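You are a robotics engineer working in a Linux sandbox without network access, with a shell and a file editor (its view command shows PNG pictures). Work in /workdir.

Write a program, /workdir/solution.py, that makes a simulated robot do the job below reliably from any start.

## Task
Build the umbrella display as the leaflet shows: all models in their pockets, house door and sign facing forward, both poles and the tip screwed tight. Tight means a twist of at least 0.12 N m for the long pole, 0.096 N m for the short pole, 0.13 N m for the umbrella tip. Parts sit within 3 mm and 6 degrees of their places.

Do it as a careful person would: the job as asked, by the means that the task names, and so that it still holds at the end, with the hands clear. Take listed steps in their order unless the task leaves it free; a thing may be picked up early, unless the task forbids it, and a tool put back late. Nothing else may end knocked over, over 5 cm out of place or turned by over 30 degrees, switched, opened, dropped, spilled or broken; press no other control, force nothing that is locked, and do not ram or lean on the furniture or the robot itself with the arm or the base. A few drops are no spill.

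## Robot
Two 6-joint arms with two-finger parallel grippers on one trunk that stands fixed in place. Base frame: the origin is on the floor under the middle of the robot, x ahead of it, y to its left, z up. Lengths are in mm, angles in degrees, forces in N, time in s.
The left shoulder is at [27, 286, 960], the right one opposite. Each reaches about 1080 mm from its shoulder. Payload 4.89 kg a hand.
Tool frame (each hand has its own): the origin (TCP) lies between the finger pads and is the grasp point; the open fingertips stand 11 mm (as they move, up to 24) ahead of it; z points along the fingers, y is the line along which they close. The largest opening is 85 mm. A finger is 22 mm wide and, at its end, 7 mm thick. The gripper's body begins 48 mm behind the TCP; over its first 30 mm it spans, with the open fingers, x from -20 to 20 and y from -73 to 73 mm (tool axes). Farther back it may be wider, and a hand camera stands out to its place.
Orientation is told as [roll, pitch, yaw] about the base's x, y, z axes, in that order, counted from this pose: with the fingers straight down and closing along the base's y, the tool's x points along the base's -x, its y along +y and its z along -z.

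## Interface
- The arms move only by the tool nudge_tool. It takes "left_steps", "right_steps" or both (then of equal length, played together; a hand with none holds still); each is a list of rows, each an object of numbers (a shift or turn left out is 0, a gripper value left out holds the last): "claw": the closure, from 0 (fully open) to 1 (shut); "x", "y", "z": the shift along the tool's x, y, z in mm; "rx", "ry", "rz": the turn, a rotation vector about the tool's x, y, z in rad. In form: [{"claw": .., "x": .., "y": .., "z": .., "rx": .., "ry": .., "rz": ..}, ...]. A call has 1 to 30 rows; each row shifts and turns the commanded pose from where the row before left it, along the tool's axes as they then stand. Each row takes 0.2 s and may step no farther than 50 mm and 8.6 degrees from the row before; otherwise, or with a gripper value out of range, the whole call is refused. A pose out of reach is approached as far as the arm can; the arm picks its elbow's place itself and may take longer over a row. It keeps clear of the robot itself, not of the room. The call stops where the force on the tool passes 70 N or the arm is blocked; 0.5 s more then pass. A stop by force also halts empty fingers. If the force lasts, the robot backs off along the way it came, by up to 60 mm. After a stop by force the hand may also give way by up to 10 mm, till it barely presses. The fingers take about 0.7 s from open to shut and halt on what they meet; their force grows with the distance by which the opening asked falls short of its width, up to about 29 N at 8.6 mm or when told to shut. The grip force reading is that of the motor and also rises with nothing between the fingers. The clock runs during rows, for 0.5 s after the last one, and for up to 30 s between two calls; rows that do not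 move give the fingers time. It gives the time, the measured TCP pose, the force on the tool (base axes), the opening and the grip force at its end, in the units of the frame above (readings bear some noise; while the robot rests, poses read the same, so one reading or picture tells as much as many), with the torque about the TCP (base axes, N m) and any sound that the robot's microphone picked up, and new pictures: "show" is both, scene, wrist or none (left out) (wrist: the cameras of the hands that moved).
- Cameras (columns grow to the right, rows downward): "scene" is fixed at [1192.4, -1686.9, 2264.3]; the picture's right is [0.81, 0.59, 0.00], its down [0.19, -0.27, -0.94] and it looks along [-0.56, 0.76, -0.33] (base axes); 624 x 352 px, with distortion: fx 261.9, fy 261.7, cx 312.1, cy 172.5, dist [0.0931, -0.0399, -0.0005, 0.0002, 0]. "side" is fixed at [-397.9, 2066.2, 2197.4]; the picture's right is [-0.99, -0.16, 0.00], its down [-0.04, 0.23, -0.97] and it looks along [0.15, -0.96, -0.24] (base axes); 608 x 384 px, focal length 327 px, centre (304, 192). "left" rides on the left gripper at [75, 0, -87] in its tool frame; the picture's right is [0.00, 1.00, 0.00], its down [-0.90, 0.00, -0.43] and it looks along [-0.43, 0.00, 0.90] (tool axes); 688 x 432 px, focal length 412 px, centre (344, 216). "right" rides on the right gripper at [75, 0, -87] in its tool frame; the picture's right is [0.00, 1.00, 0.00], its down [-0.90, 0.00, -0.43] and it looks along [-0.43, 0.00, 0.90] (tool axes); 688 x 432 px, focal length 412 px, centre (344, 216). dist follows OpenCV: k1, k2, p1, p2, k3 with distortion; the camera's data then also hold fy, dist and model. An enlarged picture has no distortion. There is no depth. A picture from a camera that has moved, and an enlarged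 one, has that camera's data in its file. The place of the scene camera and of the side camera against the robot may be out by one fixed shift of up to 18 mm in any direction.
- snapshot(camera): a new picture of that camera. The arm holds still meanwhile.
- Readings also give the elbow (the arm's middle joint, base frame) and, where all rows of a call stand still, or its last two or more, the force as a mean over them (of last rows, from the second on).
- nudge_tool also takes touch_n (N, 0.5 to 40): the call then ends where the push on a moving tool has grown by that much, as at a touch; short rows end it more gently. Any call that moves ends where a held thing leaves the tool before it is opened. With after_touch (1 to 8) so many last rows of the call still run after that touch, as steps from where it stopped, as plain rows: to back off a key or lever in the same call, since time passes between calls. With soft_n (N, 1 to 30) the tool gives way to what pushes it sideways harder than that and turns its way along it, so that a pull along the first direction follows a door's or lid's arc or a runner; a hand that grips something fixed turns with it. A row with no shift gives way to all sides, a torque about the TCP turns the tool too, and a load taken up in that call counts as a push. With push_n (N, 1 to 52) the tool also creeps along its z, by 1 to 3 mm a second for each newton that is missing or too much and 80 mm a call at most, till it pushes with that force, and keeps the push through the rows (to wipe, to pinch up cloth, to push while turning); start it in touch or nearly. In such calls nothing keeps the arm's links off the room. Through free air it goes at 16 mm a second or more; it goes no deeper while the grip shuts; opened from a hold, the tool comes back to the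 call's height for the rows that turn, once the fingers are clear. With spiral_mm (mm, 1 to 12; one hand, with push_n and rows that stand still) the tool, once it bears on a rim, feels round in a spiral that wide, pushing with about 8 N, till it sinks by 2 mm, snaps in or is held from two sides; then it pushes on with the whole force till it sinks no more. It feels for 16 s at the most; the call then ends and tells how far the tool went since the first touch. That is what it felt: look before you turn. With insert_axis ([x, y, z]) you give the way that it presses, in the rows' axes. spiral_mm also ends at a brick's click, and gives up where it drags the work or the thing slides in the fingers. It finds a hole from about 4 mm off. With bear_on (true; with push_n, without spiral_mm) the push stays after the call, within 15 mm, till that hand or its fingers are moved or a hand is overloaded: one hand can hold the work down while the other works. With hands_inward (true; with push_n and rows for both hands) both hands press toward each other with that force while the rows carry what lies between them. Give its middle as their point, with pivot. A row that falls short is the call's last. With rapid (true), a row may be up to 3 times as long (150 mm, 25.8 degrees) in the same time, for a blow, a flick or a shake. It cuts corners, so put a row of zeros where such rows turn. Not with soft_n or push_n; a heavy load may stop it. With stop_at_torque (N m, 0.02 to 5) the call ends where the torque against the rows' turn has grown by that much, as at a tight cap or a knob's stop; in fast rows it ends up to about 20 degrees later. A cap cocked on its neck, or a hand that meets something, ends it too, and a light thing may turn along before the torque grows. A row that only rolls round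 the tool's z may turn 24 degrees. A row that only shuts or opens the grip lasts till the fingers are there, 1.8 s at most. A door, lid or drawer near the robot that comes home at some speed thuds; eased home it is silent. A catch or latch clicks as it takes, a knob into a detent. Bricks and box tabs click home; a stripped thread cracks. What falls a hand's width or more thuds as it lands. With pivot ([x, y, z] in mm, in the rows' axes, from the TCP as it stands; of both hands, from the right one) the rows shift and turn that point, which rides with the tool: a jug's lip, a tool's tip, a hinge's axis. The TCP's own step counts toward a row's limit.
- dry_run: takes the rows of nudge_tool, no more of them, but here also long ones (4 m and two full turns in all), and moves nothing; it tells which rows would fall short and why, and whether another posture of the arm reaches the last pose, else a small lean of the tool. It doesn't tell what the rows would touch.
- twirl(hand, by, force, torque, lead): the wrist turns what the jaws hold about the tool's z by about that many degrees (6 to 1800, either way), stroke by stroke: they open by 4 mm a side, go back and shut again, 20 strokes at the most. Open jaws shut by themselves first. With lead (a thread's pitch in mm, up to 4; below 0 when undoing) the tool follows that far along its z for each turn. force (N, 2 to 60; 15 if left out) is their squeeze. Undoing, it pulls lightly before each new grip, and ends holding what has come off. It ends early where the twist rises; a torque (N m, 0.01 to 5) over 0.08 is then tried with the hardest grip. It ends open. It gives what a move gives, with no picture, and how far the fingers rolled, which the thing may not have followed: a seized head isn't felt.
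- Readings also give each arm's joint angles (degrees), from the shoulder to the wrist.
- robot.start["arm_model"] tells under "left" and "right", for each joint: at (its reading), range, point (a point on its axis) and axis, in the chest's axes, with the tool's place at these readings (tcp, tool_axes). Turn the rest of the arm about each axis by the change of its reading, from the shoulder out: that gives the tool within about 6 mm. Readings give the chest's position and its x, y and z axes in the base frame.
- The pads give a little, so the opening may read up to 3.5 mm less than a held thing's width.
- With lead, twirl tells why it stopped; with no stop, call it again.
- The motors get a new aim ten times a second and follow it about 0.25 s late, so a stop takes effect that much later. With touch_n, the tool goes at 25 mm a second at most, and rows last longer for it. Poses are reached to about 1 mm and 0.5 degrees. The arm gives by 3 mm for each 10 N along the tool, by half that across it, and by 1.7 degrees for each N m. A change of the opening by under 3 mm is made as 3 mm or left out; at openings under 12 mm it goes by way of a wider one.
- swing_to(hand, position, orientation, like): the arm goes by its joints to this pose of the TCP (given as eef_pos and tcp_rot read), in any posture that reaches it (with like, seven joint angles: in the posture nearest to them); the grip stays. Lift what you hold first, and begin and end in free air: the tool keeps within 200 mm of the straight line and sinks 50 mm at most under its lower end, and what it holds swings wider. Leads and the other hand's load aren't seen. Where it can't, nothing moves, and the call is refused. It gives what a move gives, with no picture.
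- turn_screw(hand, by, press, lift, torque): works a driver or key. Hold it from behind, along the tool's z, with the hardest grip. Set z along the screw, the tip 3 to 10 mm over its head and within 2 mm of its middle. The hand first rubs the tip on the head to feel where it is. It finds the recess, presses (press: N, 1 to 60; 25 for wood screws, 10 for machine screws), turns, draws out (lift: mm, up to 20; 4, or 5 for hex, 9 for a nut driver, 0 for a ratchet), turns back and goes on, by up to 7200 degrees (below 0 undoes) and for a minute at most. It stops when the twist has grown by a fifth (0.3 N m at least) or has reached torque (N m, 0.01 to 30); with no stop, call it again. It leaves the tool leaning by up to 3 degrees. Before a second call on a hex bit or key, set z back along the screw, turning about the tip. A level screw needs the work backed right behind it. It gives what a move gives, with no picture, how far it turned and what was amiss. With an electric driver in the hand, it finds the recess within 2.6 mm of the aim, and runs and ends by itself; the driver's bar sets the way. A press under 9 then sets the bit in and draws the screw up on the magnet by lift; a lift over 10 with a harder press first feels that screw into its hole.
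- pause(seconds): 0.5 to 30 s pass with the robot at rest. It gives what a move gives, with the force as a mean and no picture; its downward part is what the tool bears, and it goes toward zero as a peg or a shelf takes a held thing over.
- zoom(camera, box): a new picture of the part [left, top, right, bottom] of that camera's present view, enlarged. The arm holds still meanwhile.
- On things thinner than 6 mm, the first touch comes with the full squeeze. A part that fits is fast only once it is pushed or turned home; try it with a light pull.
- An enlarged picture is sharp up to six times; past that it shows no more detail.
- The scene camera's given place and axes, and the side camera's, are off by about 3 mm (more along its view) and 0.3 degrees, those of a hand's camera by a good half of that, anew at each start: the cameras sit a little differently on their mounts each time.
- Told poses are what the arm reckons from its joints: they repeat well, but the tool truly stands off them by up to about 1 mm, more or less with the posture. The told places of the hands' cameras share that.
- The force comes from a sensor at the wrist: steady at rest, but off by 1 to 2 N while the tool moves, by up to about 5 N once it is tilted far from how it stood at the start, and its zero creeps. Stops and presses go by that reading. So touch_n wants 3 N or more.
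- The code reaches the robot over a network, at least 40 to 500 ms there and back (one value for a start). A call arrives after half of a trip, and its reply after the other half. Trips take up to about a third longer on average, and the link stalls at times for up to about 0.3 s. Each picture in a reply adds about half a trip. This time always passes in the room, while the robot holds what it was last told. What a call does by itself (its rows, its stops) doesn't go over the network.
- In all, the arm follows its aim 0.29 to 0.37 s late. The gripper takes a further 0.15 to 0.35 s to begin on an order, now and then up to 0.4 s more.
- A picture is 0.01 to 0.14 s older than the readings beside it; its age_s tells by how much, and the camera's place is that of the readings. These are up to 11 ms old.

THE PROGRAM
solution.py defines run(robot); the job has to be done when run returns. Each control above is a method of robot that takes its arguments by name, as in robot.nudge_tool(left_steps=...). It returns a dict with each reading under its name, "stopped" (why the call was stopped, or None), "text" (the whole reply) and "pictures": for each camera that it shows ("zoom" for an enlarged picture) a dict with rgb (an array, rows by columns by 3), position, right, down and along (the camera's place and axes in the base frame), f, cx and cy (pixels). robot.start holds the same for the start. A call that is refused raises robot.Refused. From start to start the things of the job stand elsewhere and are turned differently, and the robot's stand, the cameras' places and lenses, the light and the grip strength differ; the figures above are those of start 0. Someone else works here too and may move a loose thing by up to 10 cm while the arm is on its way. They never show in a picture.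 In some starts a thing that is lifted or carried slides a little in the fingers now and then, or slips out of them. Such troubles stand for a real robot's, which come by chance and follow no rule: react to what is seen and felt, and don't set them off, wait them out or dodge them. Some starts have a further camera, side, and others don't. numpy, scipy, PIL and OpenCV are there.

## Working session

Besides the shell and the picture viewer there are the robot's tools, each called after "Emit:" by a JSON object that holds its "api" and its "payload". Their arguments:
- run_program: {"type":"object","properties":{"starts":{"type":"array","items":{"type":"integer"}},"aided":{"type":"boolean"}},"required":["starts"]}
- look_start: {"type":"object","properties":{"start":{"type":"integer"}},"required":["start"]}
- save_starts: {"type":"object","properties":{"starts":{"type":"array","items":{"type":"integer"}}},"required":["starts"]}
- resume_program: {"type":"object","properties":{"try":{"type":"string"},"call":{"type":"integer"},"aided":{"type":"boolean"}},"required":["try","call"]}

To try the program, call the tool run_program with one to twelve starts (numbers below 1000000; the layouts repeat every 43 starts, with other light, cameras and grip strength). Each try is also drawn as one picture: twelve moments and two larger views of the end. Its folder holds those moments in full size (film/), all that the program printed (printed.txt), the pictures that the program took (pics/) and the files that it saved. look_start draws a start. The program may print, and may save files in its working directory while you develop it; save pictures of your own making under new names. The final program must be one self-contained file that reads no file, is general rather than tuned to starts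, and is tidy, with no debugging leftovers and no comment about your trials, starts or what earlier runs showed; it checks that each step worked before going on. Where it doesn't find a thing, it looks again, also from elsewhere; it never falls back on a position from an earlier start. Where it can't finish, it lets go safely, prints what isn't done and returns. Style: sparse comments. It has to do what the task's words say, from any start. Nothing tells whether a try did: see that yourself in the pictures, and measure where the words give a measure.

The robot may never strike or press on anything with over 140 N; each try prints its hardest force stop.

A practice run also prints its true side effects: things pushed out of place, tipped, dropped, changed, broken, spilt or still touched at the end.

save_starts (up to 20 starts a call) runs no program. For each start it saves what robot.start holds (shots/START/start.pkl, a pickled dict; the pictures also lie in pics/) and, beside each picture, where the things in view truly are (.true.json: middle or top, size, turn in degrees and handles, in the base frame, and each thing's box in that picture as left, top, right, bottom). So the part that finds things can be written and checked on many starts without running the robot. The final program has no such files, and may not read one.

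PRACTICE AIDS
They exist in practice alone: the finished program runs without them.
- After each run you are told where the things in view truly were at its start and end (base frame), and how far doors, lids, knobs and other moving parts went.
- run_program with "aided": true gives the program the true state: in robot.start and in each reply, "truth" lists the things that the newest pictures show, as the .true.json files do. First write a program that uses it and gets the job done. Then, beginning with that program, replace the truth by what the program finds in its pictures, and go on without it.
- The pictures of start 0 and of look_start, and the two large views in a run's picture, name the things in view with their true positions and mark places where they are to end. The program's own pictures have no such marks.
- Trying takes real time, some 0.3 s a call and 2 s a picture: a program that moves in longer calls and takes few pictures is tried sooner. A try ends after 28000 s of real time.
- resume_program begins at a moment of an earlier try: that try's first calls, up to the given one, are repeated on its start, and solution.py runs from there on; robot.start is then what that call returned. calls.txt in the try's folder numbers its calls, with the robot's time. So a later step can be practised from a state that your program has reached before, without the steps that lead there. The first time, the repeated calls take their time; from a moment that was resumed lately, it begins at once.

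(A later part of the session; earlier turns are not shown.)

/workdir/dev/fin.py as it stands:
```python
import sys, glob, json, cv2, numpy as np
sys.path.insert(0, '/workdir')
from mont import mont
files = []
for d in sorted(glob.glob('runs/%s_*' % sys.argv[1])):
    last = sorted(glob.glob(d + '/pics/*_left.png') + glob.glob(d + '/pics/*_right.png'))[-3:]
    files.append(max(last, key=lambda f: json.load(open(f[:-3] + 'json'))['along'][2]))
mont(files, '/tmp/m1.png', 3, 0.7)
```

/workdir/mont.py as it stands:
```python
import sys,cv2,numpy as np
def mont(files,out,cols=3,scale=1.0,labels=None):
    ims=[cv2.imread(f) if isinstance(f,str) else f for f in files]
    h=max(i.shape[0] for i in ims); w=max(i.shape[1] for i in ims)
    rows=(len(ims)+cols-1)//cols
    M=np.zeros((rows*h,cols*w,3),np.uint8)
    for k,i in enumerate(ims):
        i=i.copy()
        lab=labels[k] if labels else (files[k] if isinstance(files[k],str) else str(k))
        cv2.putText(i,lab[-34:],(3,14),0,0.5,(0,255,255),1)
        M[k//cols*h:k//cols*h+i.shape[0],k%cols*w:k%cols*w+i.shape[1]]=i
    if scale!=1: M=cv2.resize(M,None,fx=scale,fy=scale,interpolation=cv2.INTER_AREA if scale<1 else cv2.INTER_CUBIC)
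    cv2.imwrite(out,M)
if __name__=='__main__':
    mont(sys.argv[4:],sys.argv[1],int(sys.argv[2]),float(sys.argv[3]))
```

Emit:
{"api": "run_program", "payload": {"starts": [356,357,358,359,360,361,362,363,364,365,366,367]}}

```text
start 356: the program ran to its end; ended at 1219 s after 453 calls; force stops 0; side effects: none; picture: runs/064_start356/film.png
truly, at the start (base frame, mm): display house middle [711.0, -92.0, 763.0], turned 127.0 degrees; display boat middle [598.0, -171.0, 755.0], turned -151.0 degrees; display car middle [592.0, 137.0, 755.0], turned 41.0 degrees; display sign middle [621.0, 314.0, 760.0], turned 29.0 degrees; foot ring middle [612.0, 384.0, 745.0], turned -176.0 degrees; umbrella canopy middle [829.0, 380.0, 768.0], turned -114.0 degrees; long pole middle [874.0, -180.0, 789.0], turned -79.0 degrees; short pole middle [864.0, -129.0, 788.0], turned -79.0 degrees; umbrella tip middle [689.0, 235.0, 749.0], turned -119.0 degrees; memory stick middle [725.0, 525.0, 773.0], turned -90.0 degrees; driving monitor middle [695.0, 580.0, 768.0], turned -90.0 degrees; pole board middle [864.0, -129.0, 753.0], turned -79.0 degrees; plug-in holder middle [760.0, 558.0, 750.0], turned -90.0 degrees; driving monitor middle [760.0, 580.0, 768.0], turned -90.0 degrees; display base middle [770.0, 105.0, 759.0], turned -90.0 degrees; driving monitor middle [825.0, 580.0, 768.0], turned -90.0 degrees
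truly, at the end (base frame, mm): display house middle [803.0, 158.0, 777.0], turned -91.0 degrees; display boat middle [804.0, 52.0, 769.0], turned -90.0 degrees; display car middle [744.0, 105.0, 769.0], turned -90.0 degrees; display sign middle [701.0, 105.0, 774.0], turned -91.0 degrees; umbrella canopy middle [791.0, 105.0, 880.0], turned -89.0 degrees; umbrella tip middle [790.0, 104.0, 923.0], turned 160.0 degrees; driving monitor middle [695.0, 580.0, 768.0], turned -90.0 degrees
canopy: stopped in row 6 (left hand): the held thing left the tool; the commanded pose is now the measured one
The display is built.

start 357: the program ran to its end; ended at 1221 s after 437 calls; force stops 0; side effects: none; picture: runs/064_start357/film.png
truly, at the start (base frame, mm): display house middle [615.0, 150.0, 763.0], turned -49.0 degrees; display boat middle [627.0, -49.0, 755.0], turned -131.0 degrees; display car middle [766.0, 39.0, 755.0], turned 49.0 degrees; display sign middle [644.0, 447.0, 760.0], turned 73.0 degrees; foot ring middle [606.0, 222.0, 745.0], turned -179.0 degrees; umbrella canopy middle [782.0, 446.0, 768.0], turned -104.0 degrees; long pole middle [848.0, -82.0, 789.0], turned -87.0 degrees; short pole middle [846.0, -30.0, 788.0], turned -87.0 degrees; umbrella tip middle [643.0, 18.0, 749.0], turned -123.0 degrees; memory stick middle [725.0, 625.0, 773.0], turned -90.0 degrees; display base middle [770.0, 205.0, 759.0], turned -90.0 degrees; driving monitor middle [695.0, 680.0, 768.0], turned -90.0 degrees; pole board middle [846.0, -30.0, 753.0], turned -87.0 degrees; plug-in holder middle [760.0, 658.0, 750.0], turned -90.0 degrees; driving monitor middle [760.0, 680.0, 768.0], turned -90.0 degrees
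truly, at the end (base frame, mm): display house middle [802.0, 259.0, 777.0], turned -90.0 degrees; display boat middle [804.0, 153.0, 769.0], turned -90.0 degrees; display car middle [744.0, 205.0, 769.0], turned -90.0 degrees; display sign middle [701.0, 205.0, 774.0], turned -90.0 degrees; umbrella canopy middle [791.0, 205.0, 880.0], turned -88.0 degrees; long pole middle [790.0, 205.0, 809.0], turned -107.0 degrees; umbrella tip middle [790.0, 205.0, 923.0], turned 159.0 degrees
The display is built.

start 358: the program ran to its end; ended at 1092 s after 401 calls; force stops 0; side effects: none; picture: runs/064_start358/film.png
truly, at the start (base frame, mm): display house middle [570.0, -181.0, 763.0], turned 100.0 degrees; display boat middle [800.0, -110.0, 755.0], turned 3.0 degrees; display car middle [482.0, 39.0, 755.0], turned -69.0 degrees; display sign middle [509.0, 205.0, 760.0], turned 9.0 degrees; foot ring middle [661.0, -114.0, 745.0], turned -78.0 degrees; umbrella canopy middle [735.0, 287.0, 768.0], turned -11.0 degrees; long pole middle [738.0, -208.0, 789.0], turned -92.0 degrees; short pole middle [740.0, -156.0, 788.0], turned -92.0 degrees; umbrella tip middle [655.0, -206.0, 755.0], turned -43.0 degrees; display base middle [670.0, 55.0, 759.0], turned -90.0 degrees; pole board middle [740.0, -156.0, 753.0], turned -92.0 degrees; memory stick middle [625.0, 475.0, 773.0], turned -90.0 degrees
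truly, at the end (base frame, mm): display house middle [702.0, 110.0, 777.0], turned -90.0 degrees; display boat middle [704.0, 3.0, 769.0], turned -90.0 degrees; display car middle [645.0, 55.0, 769.0], turned -90.0 degrees; display sign middle [601.0, 55.0, 774.0], turned -90.0 degrees; foot ring middle [690.0, 55.0, 765.0], turned -47.0 degrees; umbrella canopy middle [691.0, 55.0, 880.0], turned -87.0 degrees; umbrella tip middle [690.0, 55.0, 923.0], turned -31.0 degrees; driving monitor middle [595.0, 530.0, 768.0], turned -90.0 degrees; driving monitor middle [660.0, 530.0, 768.0], turned -90.0 degrees
The display is built.

start 359: the program ran to its end; ended at 1264 s after 437 calls; force stops 0; side effects: none; picture: runs/064_start359/film.png
truly, at the start (base frame, mm): display house middle [564.0, -248.0, 763.0], turned 129.0 degrees; display boat middle [737.0, -176.0, 755.0], turned 72.0 degrees; display car middle [616.0, -136.0, 755.0], turned 166.0 degrees; display sign middle [575.0, 173.0, 760.0], turned -96.0 degrees; foot ring middle [550.0, 17.0, 745.0], turned 89.0 degrees; umbrella canopy middle [762.0, 235.0, 768.0], turned -82.0 degrees; long pole middle [885.0, -278.0, 789.0], turned -69.0 degrees; short pole middle [866.0, -229.0, 788.0], turned -69.0 degrees; umbrella tip middle [736.0, -258.0, 749.0], turned -71.0 degrees; display base middle [720.0, 5.0, 759.0], turned -90.0 degrees; memory stick middle [675.0, 425.0, 773.0], turned -90.0 degrees; antenna middle [745.0, 425.0, 778.0], turned -90.0 degrees; leaflet middle [979.0, 96.0, 873.0], turned -93.0 degrees; driving monitor middle [645.0, 480.0, 768.0], turned -90.0 degrees; plug-in holder middle [710.0, 458.0, 750.0], turned -90.0 degrees; driving monitor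 middle [710.0, 480.0, 768.0], turned -90.0 degrees
truly, at the end (base frame, mm): display house middle [752.0, 59.0, 777.0], turned -90.0 degrees; display boat middle [754.0, -46.0, 769.0], turned -90.0 degrees; display car middle [694.0, 5.0, 769.0], turned -90.0 degrees; display sign middle [651.0, 5.0, 774.0], turned -90.0 degrees; foot ring middle [740.0, 5.0, 765.0], turned 53.0 degrees; umbrella canopy middle [740.0, 5.0, 880.0], turned -89.0 degrees; long pole middle [740.0, 5.0, 809.0], turned -91.0 degrees; umbrella tip middle [740.0, 5.0, 923.0], turned -157.0 degrees; driving monitor middle [645.0, 480.0, 768.0], turned -90.0 degrees
car: the car has moved
The display is built.

start 360: the program ran to its end; ended at 1108 s after 427 calls; force stops 0; side effects: none; picture: runs/064_start360/film.png
truly, at the start (base frame, mm): display house middle [600.0, 254.0, 763.0], turned 31.0 degrees; display boat middle [636.0, -43.0, 755.0], turned 42.0 degrees; display car middle [604.0, 158.0, 755.0], turned -17.0 degrees; display sign middle [656.0, 369.0, 760.0], turned 46.0 degrees; foot ring middle [904.0, 192.0, 745.0], turned -27.0 degrees; umbrella canopy middle [827.0, 474.0, 768.0], turned -14.0 degrees; long pole middle [817.0, -51.0, 789.0], turned -125.0 degrees; short pole middle [847.0, -8.0, 788.0], turned -125.0 degrees; umbrella tip middle [929.0, 323.0, 749.0], turned 101.0 degrees; memory stick middle [725.0, 625.0, 773.0], turned -90.0 degrees; driving monitor middle [695.0, 680.0, 768.0], turned -90.0 degrees; antenna middle [795.0, 625.0, 778.0], turned -90.0 degrees; driving monitor middle [760.0, 680.0, 768.0], turned -90.0 degrees; plug-in holder middle [760.0, 658.0, 750.0], turned -90.0 degrees; driving monitor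 middle [825.0, 680.0, 768.0], turned -90.0 degrees; pole board middle [847.0, -8.0, 753.0], turned -125.0 degrees
truly, at the end (base frame, mm): display house middle [802.0, 260.0, 777.0], turned -90.0 degrees; display boat middle [805.0, 154.0, 769.0], turned -90.0 degrees; display car middle [745.0, 205.0, 769.0], turned -89.0 degrees; display sign middle [701.0, 206.0, 774.0], turned -90.0 degrees; foot ring middle [790.0, 206.0, 765.0], turned -51.0 degrees; umbrella canopy middle [791.0, 206.0, 879.0], turned -90.0 degrees; umbrella tip middle [790.0, 206.0, 923.0], turned 150.0 degrees; driving monitor middle [695.0, 680.0, 768.0], turned -90.0 degrees
house: the house has moved
The display is built.

start 361: the program ran to its end; ended at 1116 s after 422 calls; force stops 0; side effects: none; picture: runs/064_start361/film.png
truly, at the start (base frame, mm): display house middle [514.0, 243.0, 763.0], turned -19.0 degrees; display boat middle [591.0, 79.0, 755.0], turned 22.0 degrees; display car middle [586.0, -32.0, 755.0], turned 66.0 degrees; display sign middle [564.0, 409.0, 760.0], turned -92.0 degrees; foot ring middle [588.0, 282.0, 745.0], turned 31.0 degrees; umbrella canopy middle [747.0, 450.0, 768.0], turned 32.0 degrees; long pole middle [769.0, -45.0, 789.0], turned -105.0 degrees; short pole middle [782.0, 5.0, 788.0], turned -105.0 degrees; umbrella tip middle [645.0, -112.0, 749.0], turned -136.0 degrees; pole board middle [782.0, 5.0, 753.0], turned -105.0 degrees; display base middle [720.0, 205.0, 759.0], turned -90.0 degrees; memory stick middle [675.0, 625.0, 773.0], turned -90.0 degrees
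truly, at the end (base frame, mm): display house middle [752.0, 259.0, 777.0], turned -90.0 degrees; display boat middle [754.0, 153.0, 769.0], turned -90.0 degrees; display car middle [695.0, 205.0, 769.0], turned -90.0 degrees; display sign middle [651.0, 205.0, 774.0], turned -90.0 degrees; foot ring middle [740.0, 205.0, 765.0], turned -11.0 degrees; umbrella canopy middle [740.0, 205.0, 880.0], turned -88.0 degrees; umbrella tip middle [740.0, 205.0, 923.0], turned 171.0 degrees; driving monitor middle [645.0, 680.0, 768.0], turned -90.0 degrees
The display is built.

start 362: the program ran to its end; ended at 1312 s after 448 calls; force stops 0; side effects: none; picture: runs/064_start362/film.png
truly, at the start (base frame, mm): display house middle [584.0, -248.0, 763.0], turned 171.0 degrees; display boat middle [623.0, -97.0, 755.0], turned 156.0 degrees; display car middle [709.0, -193.0, 755.0], turned 94.0 degrees; display sign middle [600.0, 130.0, 760.0], turned 123.0 degrees; foot ring middle [602.0, 295.0, 745.0], turned 53.0 degrees; umbrella canopy middle [781.0, 272.0, 768.0], turned -82.0 degrees; long pole middle [819.0, -261.0, 789.0], turned -92.0 degrees; short pole middle [821.0, -209.0, 788.0], turned -92.0 degrees; umbrella tip middle [715.0, -318.0, 755.0], turned -170.0 degrees; display base middle [770.0, 5.0, 759.0], turned -90.0 degrees; memory stick middle [725.0, 425.0, 773.0], turned -90.0 degrees; driving monitor middle [695.0, 480.0, 768.0], turned -90.0 degrees
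truly, at the end (base frame, mm): display house middle [802.0, 59.0, 777.0], turned -90.0 degrees; display boat middle [805.0, -46.0, 769.0], turned -90.0 degrees; display car middle [744.0, 5.0, 769.0], turned -90.0 degrees; display sign middle [701.0, 5.0, 774.0], turned -90.0 degrees; foot ring middle [790.0, 6.0, 765.0], turned 2.0 degrees; umbrella canopy middle [790.0, 5.0, 880.0], turned -89.0 degrees; umbrella tip middle [790.0, 5.0, 923.0], turned -155.0 degrees
house: the house has moved
The display is built.

start 363: the program ran to its end; ended at 1285 s after 451 calls; force stops 0; side effects: none; picture: runs/064_start363/film.png
truly, at the start (base frame, mm): display house middle [444.0, -167.0, 763.0], turned -94.0 degrees; display boat middle [463.0, 118.0, 755.0], turned 59.0 degrees; display car middle [381.0, -60.0, 755.0], turned -5.0 degrees; display sign middle [665.0, 320.0, 760.0], turned -123.0 degrees; foot ring middle [535.0, 270.0, 745.0], turned -146.0 degrees; umbrella canopy middle [801.0, 193.0, 768.0], turned 15.0 degrees; pole board middle [514.0, -202.0, 753.0], turned -132.0 degrees; leaflet middle [835.0, -174.0, 873.0], turned -145.0 degrees; display base middle [619.0, 25.0, 759.0], turned -135.0 degrees; memory stick middle [884.0, 354.0, 773.0], turned -135.0 degrees; antenna middle [933.0, 304.0, 778.0], turned -135.0 degrees; driving monitor middle [901.0, 414.0, 768.0], turned -135.0 degrees; plug-in holder middle [932.0, 352.0, 750.0], turned -135.0 degrees; driving monitor middle [947.0, 368.0, 768.0], turned -135.0 degrees; driving monitor middle [993.0, 322.0, 768.0], turned -135.0 degrees
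truly, at the end (base frame, mm): display house middle [679.0, 40.0, 777.0], turned -136.0 degrees; display boat middle [605.0, -36.0, 769.0], turned -135.0 degrees; display car middle [600.0, 43.0, 769.0], turned -135.0 degrees; display sign middle [569.0, 74.0, 774.0], turned -135.0 degrees; foot ring middle [633.0, 11.0, 765.0], turned -173.0 degrees; umbrella canopy middle [632.0, 11.0, 880.0], turned 47.0 degrees; umbrella tip middle [632.0, 11.0, 923.0], turned 174.0 degrees
sign: stopped in row 10 (left hand): the held thing left the tool; the commanded pose is now the measured one
The display is built.

start 364: the program ran to its end; ended at 1296 s after 443 calls; force stops 0; side effects: none; picture: runs/064_start364/film.png
truly, at the start (base frame, mm): display house middle [657.0, -13.0, 763.0], turned 109.0 degrees; display boat middle [733.0, -12.0, 755.0], turned -123.0 degrees; display car middle [619.0, 198.0, 755.0], turned -143.0 degrees; display sign middle [609.0, 366.0, 760.0], turned -158.0 degrees; foot ring middle [591.0, -66.0, 745.0], turned -155.0 degrees; umbrella canopy middle [827.0, 389.0, 768.0], turned -90.0 degrees; long pole middle [834.0, -89.0, 789.0], turned -115.0 degrees; short pole middle [856.0, -42.0, 788.0], turned -115.0 degrees; umbrella tip middle [806.0, -51.0, 749.0], turned -15.0 degrees; pole board middle [856.0, -42.0, 753.0], turned -115.0 degrees; display base middle [770.0, 155.0, 759.0], turned -90.0 degrees
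truly, at the end (base frame, mm): display house middle [802.0, 209.0, 777.0], turned -90.0 degrees; display boat middle [804.0, 103.0, 769.0], turned -90.0 degrees; display car middle [745.0, 155.0, 769.0], turned -90.0 degrees; display sign middle [701.0, 155.0, 774.0], turned -90.0 degrees; umbrella canopy middle [790.0, 155.0, 880.0], turned -88.0 degrees; umbrella tip middle [790.0, 155.0, 923.0], turned 136.0 degrees; driving monitor middle [695.0, 630.0, 768.0], turned -90.0 degrees
boat: the boat has moved
The display is built.

start 365: the program ran to its end; ended at 1367 s after 496 calls; force stops 0; side effects: none; picture: runs/064_start365/film.png
truly, at the start (base frame, mm): display house middle [542.0, -74.0, 763.0], turned -175.0 degrees; display boat middle [524.0, -159.0, 755.0], turned -161.0 degrees; display car middle [643.0, -184.0, 755.0], turned -41.0 degrees; display sign middle [526.0, 206.0, 760.0], turned 120.0 degrees; foot ring middle [503.0, 65.0, 745.0], turned 59.0 degrees; umbrella canopy middle [836.0, 277.0, 768.0], turned 79.0 degrees; long pole middle [793.0, -268.0, 789.0], turned -93.0 degrees; short pole middle [795.0, -216.0, 788.0], turned -93.0 degrees; umbrella tip middle [816.0, 19.0, 749.0], turned -138.0 degrees; antenna middle [695.0, 425.0, 778.0], turned -90.0 degrees; memory stick middle [625.0, 425.0, 773.0], turned -90.0 degrees; driving monitor middle [660.0, 480.0, 768.0], turned -90.0 degrees; plug-in holder middle [660.0, 458.0, 750.0], turned -90.0 degrees; driving monitor middle [725.0, 480.0, 768.0], turned -90.0 degrees; driving monitor middle [595.0, 480.0, 768.0], turned -90.0 degrees; display base middle [670.0, 5.0, 759.0], turned -90.0 degrees
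truly, at the end (base frame, mm): display house middle [702.0, 60.0, 777.0], turned -90.0 degrees; display boat middle [705.0, -47.0, 769.0], turned -90.0 degrees; display car middle [644.0, 5.0, 769.0], turned -90.0 degrees; display sign middle [602.0, 6.0, 774.0], turned -90.0 degrees; foot ring middle [691.0, 5.0, 765.0], turned 107.0 degrees; umbrella canopy middle [690.0, 5.0, 880.0], turned 91.0 degrees; umbrella tip middle [690.0, 5.0, 923.0], turned 89.0 degrees; driving monitor middle [595.0, 480.0, 768.0], turned -90.0 degrees; memory stick middle [625.0, 425.0, 773.0], turned -90.0 degrees; driving monitor middle [660.0, 480.0, 768.0], turned -90.0 degrees
foot ring: stopped in row 4 (left hand): the held thing left the tool; the commanded pose is now the measured one
The display is built.

start 366: the program ran to its end; ended at 1454 s after 453 calls; force stops 0; side effects: none; picture: runs/064_start366/film.png
truly, at the start (base frame, mm): display house middle [583.0, 108.0, 763.0], turned 76.0 degrees; display boat middle [773.0, -39.0, 755.0], turned 105.0 degrees; display car middle [678.0, -60.0, 755.0], turned -92.0 degrees; display sign middle [604.0, 255.0, 760.0], turned -68.0 degrees; foot ring middle [816.0, -102.0, 745.0], turned 114.0 degrees; umbrella canopy middle [759.0, 354.0, 768.0], turned -21.0 degrees; long pole middle [926.0, -118.0, 789.0], turned -88.0 degrees; short pole middle [924.0, -66.0, 788.0], turned -88.0 degrees; umbrella tip middle [641.0, 33.0, 749.0], turned -161.0 degrees; display base middle [770.0, 105.0, 759.0], turned -90.0 degrees; memory stick middle [725.0, 525.0, 773.0], turned -90.0 degrees; antenna middle [795.0, 525.0, 778.0], turned -90.0 degrees; driving monitor middle [695.0, 580.0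, 768.0], turned -90.0 degrees; plug-in holder middle [760.0, 558.0, 750.0], turned -90.0 degrees; driving monitor middle [760.0, 580.0, 768.0], turned -90.0 degrees
truly, at the end (base frame, mm): display house middle [801.0, 159.0, 777.0], turned -90.0 degrees; display boat middle [803.0, 53.0, 769.0], turned -90.0 degrees; display car middle [744.0, 105.0, 769.0], turned -90.0 degrees; display sign middle [700.0, 105.0, 774.0], turned -90.0 degrees; foot ring middle [789.0, 105.0, 765.0], turned 114.0 degrees; umbrella canopy middle [790.0, 104.0, 880.0], turned -88.0 degrees; umbrella tip middle [790.0, 105.0, 923.0], turned 162.0 degrees; driving monitor middle [695.0, 580.0, 768.0], turned -90.0 degrees
boat: the boat has moved
The display is built.

start 367: the program ran to its end; ended at 1198 s after 446 calls; force stops 0; side effects: none; picture: runs/064_start367/film.png
truly, at the start (base frame, mm): display house middle [985.0, -103.0, 763.0], turned -140.0 degrees; display boat middle [693.0, -104.0, 755.0], turned -82.0 degrees; display car middle [557.0, -11.0, 755.0], turned 178.0 degrees; display sign middle [507.0, 123.0, 760.0], turned -108.0 degrees; foot ring middle [837.0, 183.0, 745.0], turned -11.0 degrees; umbrella canopy middle [697.0, 356.0, 768.0], turned -145.0 degrees; long pole middle [790.0, -162.0, 789.0], turned -90.0 degrees; short pole middle [790.0, -110.0, 788.0], turned -90.0 degrees; umbrella tip middle [585.0, 117.0, 749.0], turned -180.0 degrees; display base middle [720.0, 105.0, 759.0], turned -90.0 degrees; pole board middle [790.0, -110.0, 753.0], turned -90.0 degrees; memory stick middle [675.0, 525.0, 773.0], turned -90.0 degrees; antenna middle [745.0, 525.0, 778.0], turned -90.0 degrees
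truly, at the end (base frame, mm): display house middle [752.0, 160.0, 777.0], turned -89.0 degrees; display boat middle [754.0, 54.0, 769.0], turned -90.0 degrees; display car middle [694.0, 106.0, 769.0], turned -90.0 degrees; display sign middle [651.0, 106.0, 774.0], turned -90.0 degrees; umbrella canopy middle [740.0, 106.0, 879.0], turned 92.0 degrees; umbrella tip middle [740.0, 105.0, 923.0], turned 145.0 degrees; driving monitor middle [645.0, 580.0, 768.0], turned -90.0 degrees
The display is built.
```

```bash
cd /workdir && python dev/fin.py 064; cmp solution.py runs/064_start367/solution.py && echo same; grep -h "" runs/06[34]_*/printed.txt | sed 's/stopped in row [0-9]* //' | cut -c1-60 | sort | uniq -c; grep -l "left the tool" runs/06[34]_*/printed.txt | wc -l; grep -l "has moved" runs/06[34]_*/printed.txt | wc -l
```

```text
same
     24 The display is built.
      4 boat: the boat has moved
      3 canopy: (left hand): the held thing left the tool; the comma
      3 canopy: the canopy has moved
      1 car: the car has moved
      2 foot ring: (left hand): the held thing left the tool; the co
      2 house: the house has moved
      1 sign: (left hand): the held thing left the tool; the command
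      1 tip: (left hand): the held thing left the tool; the commande
6
10
```

View /tmp/m1.png

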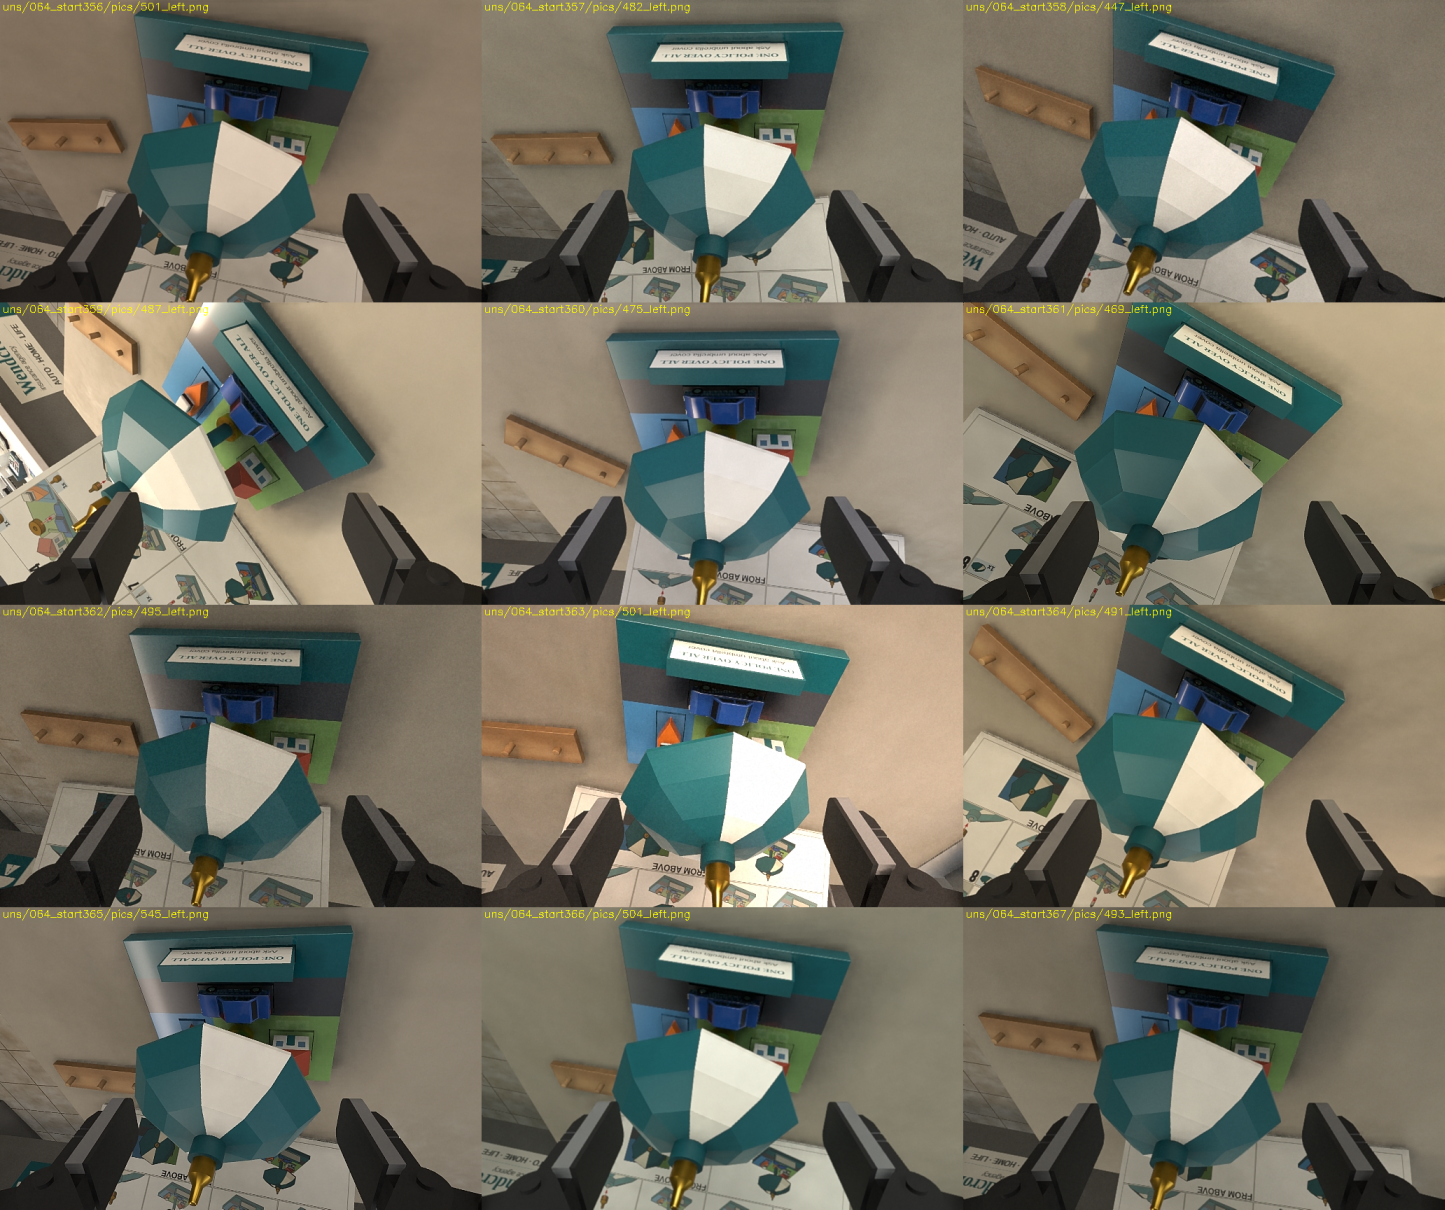

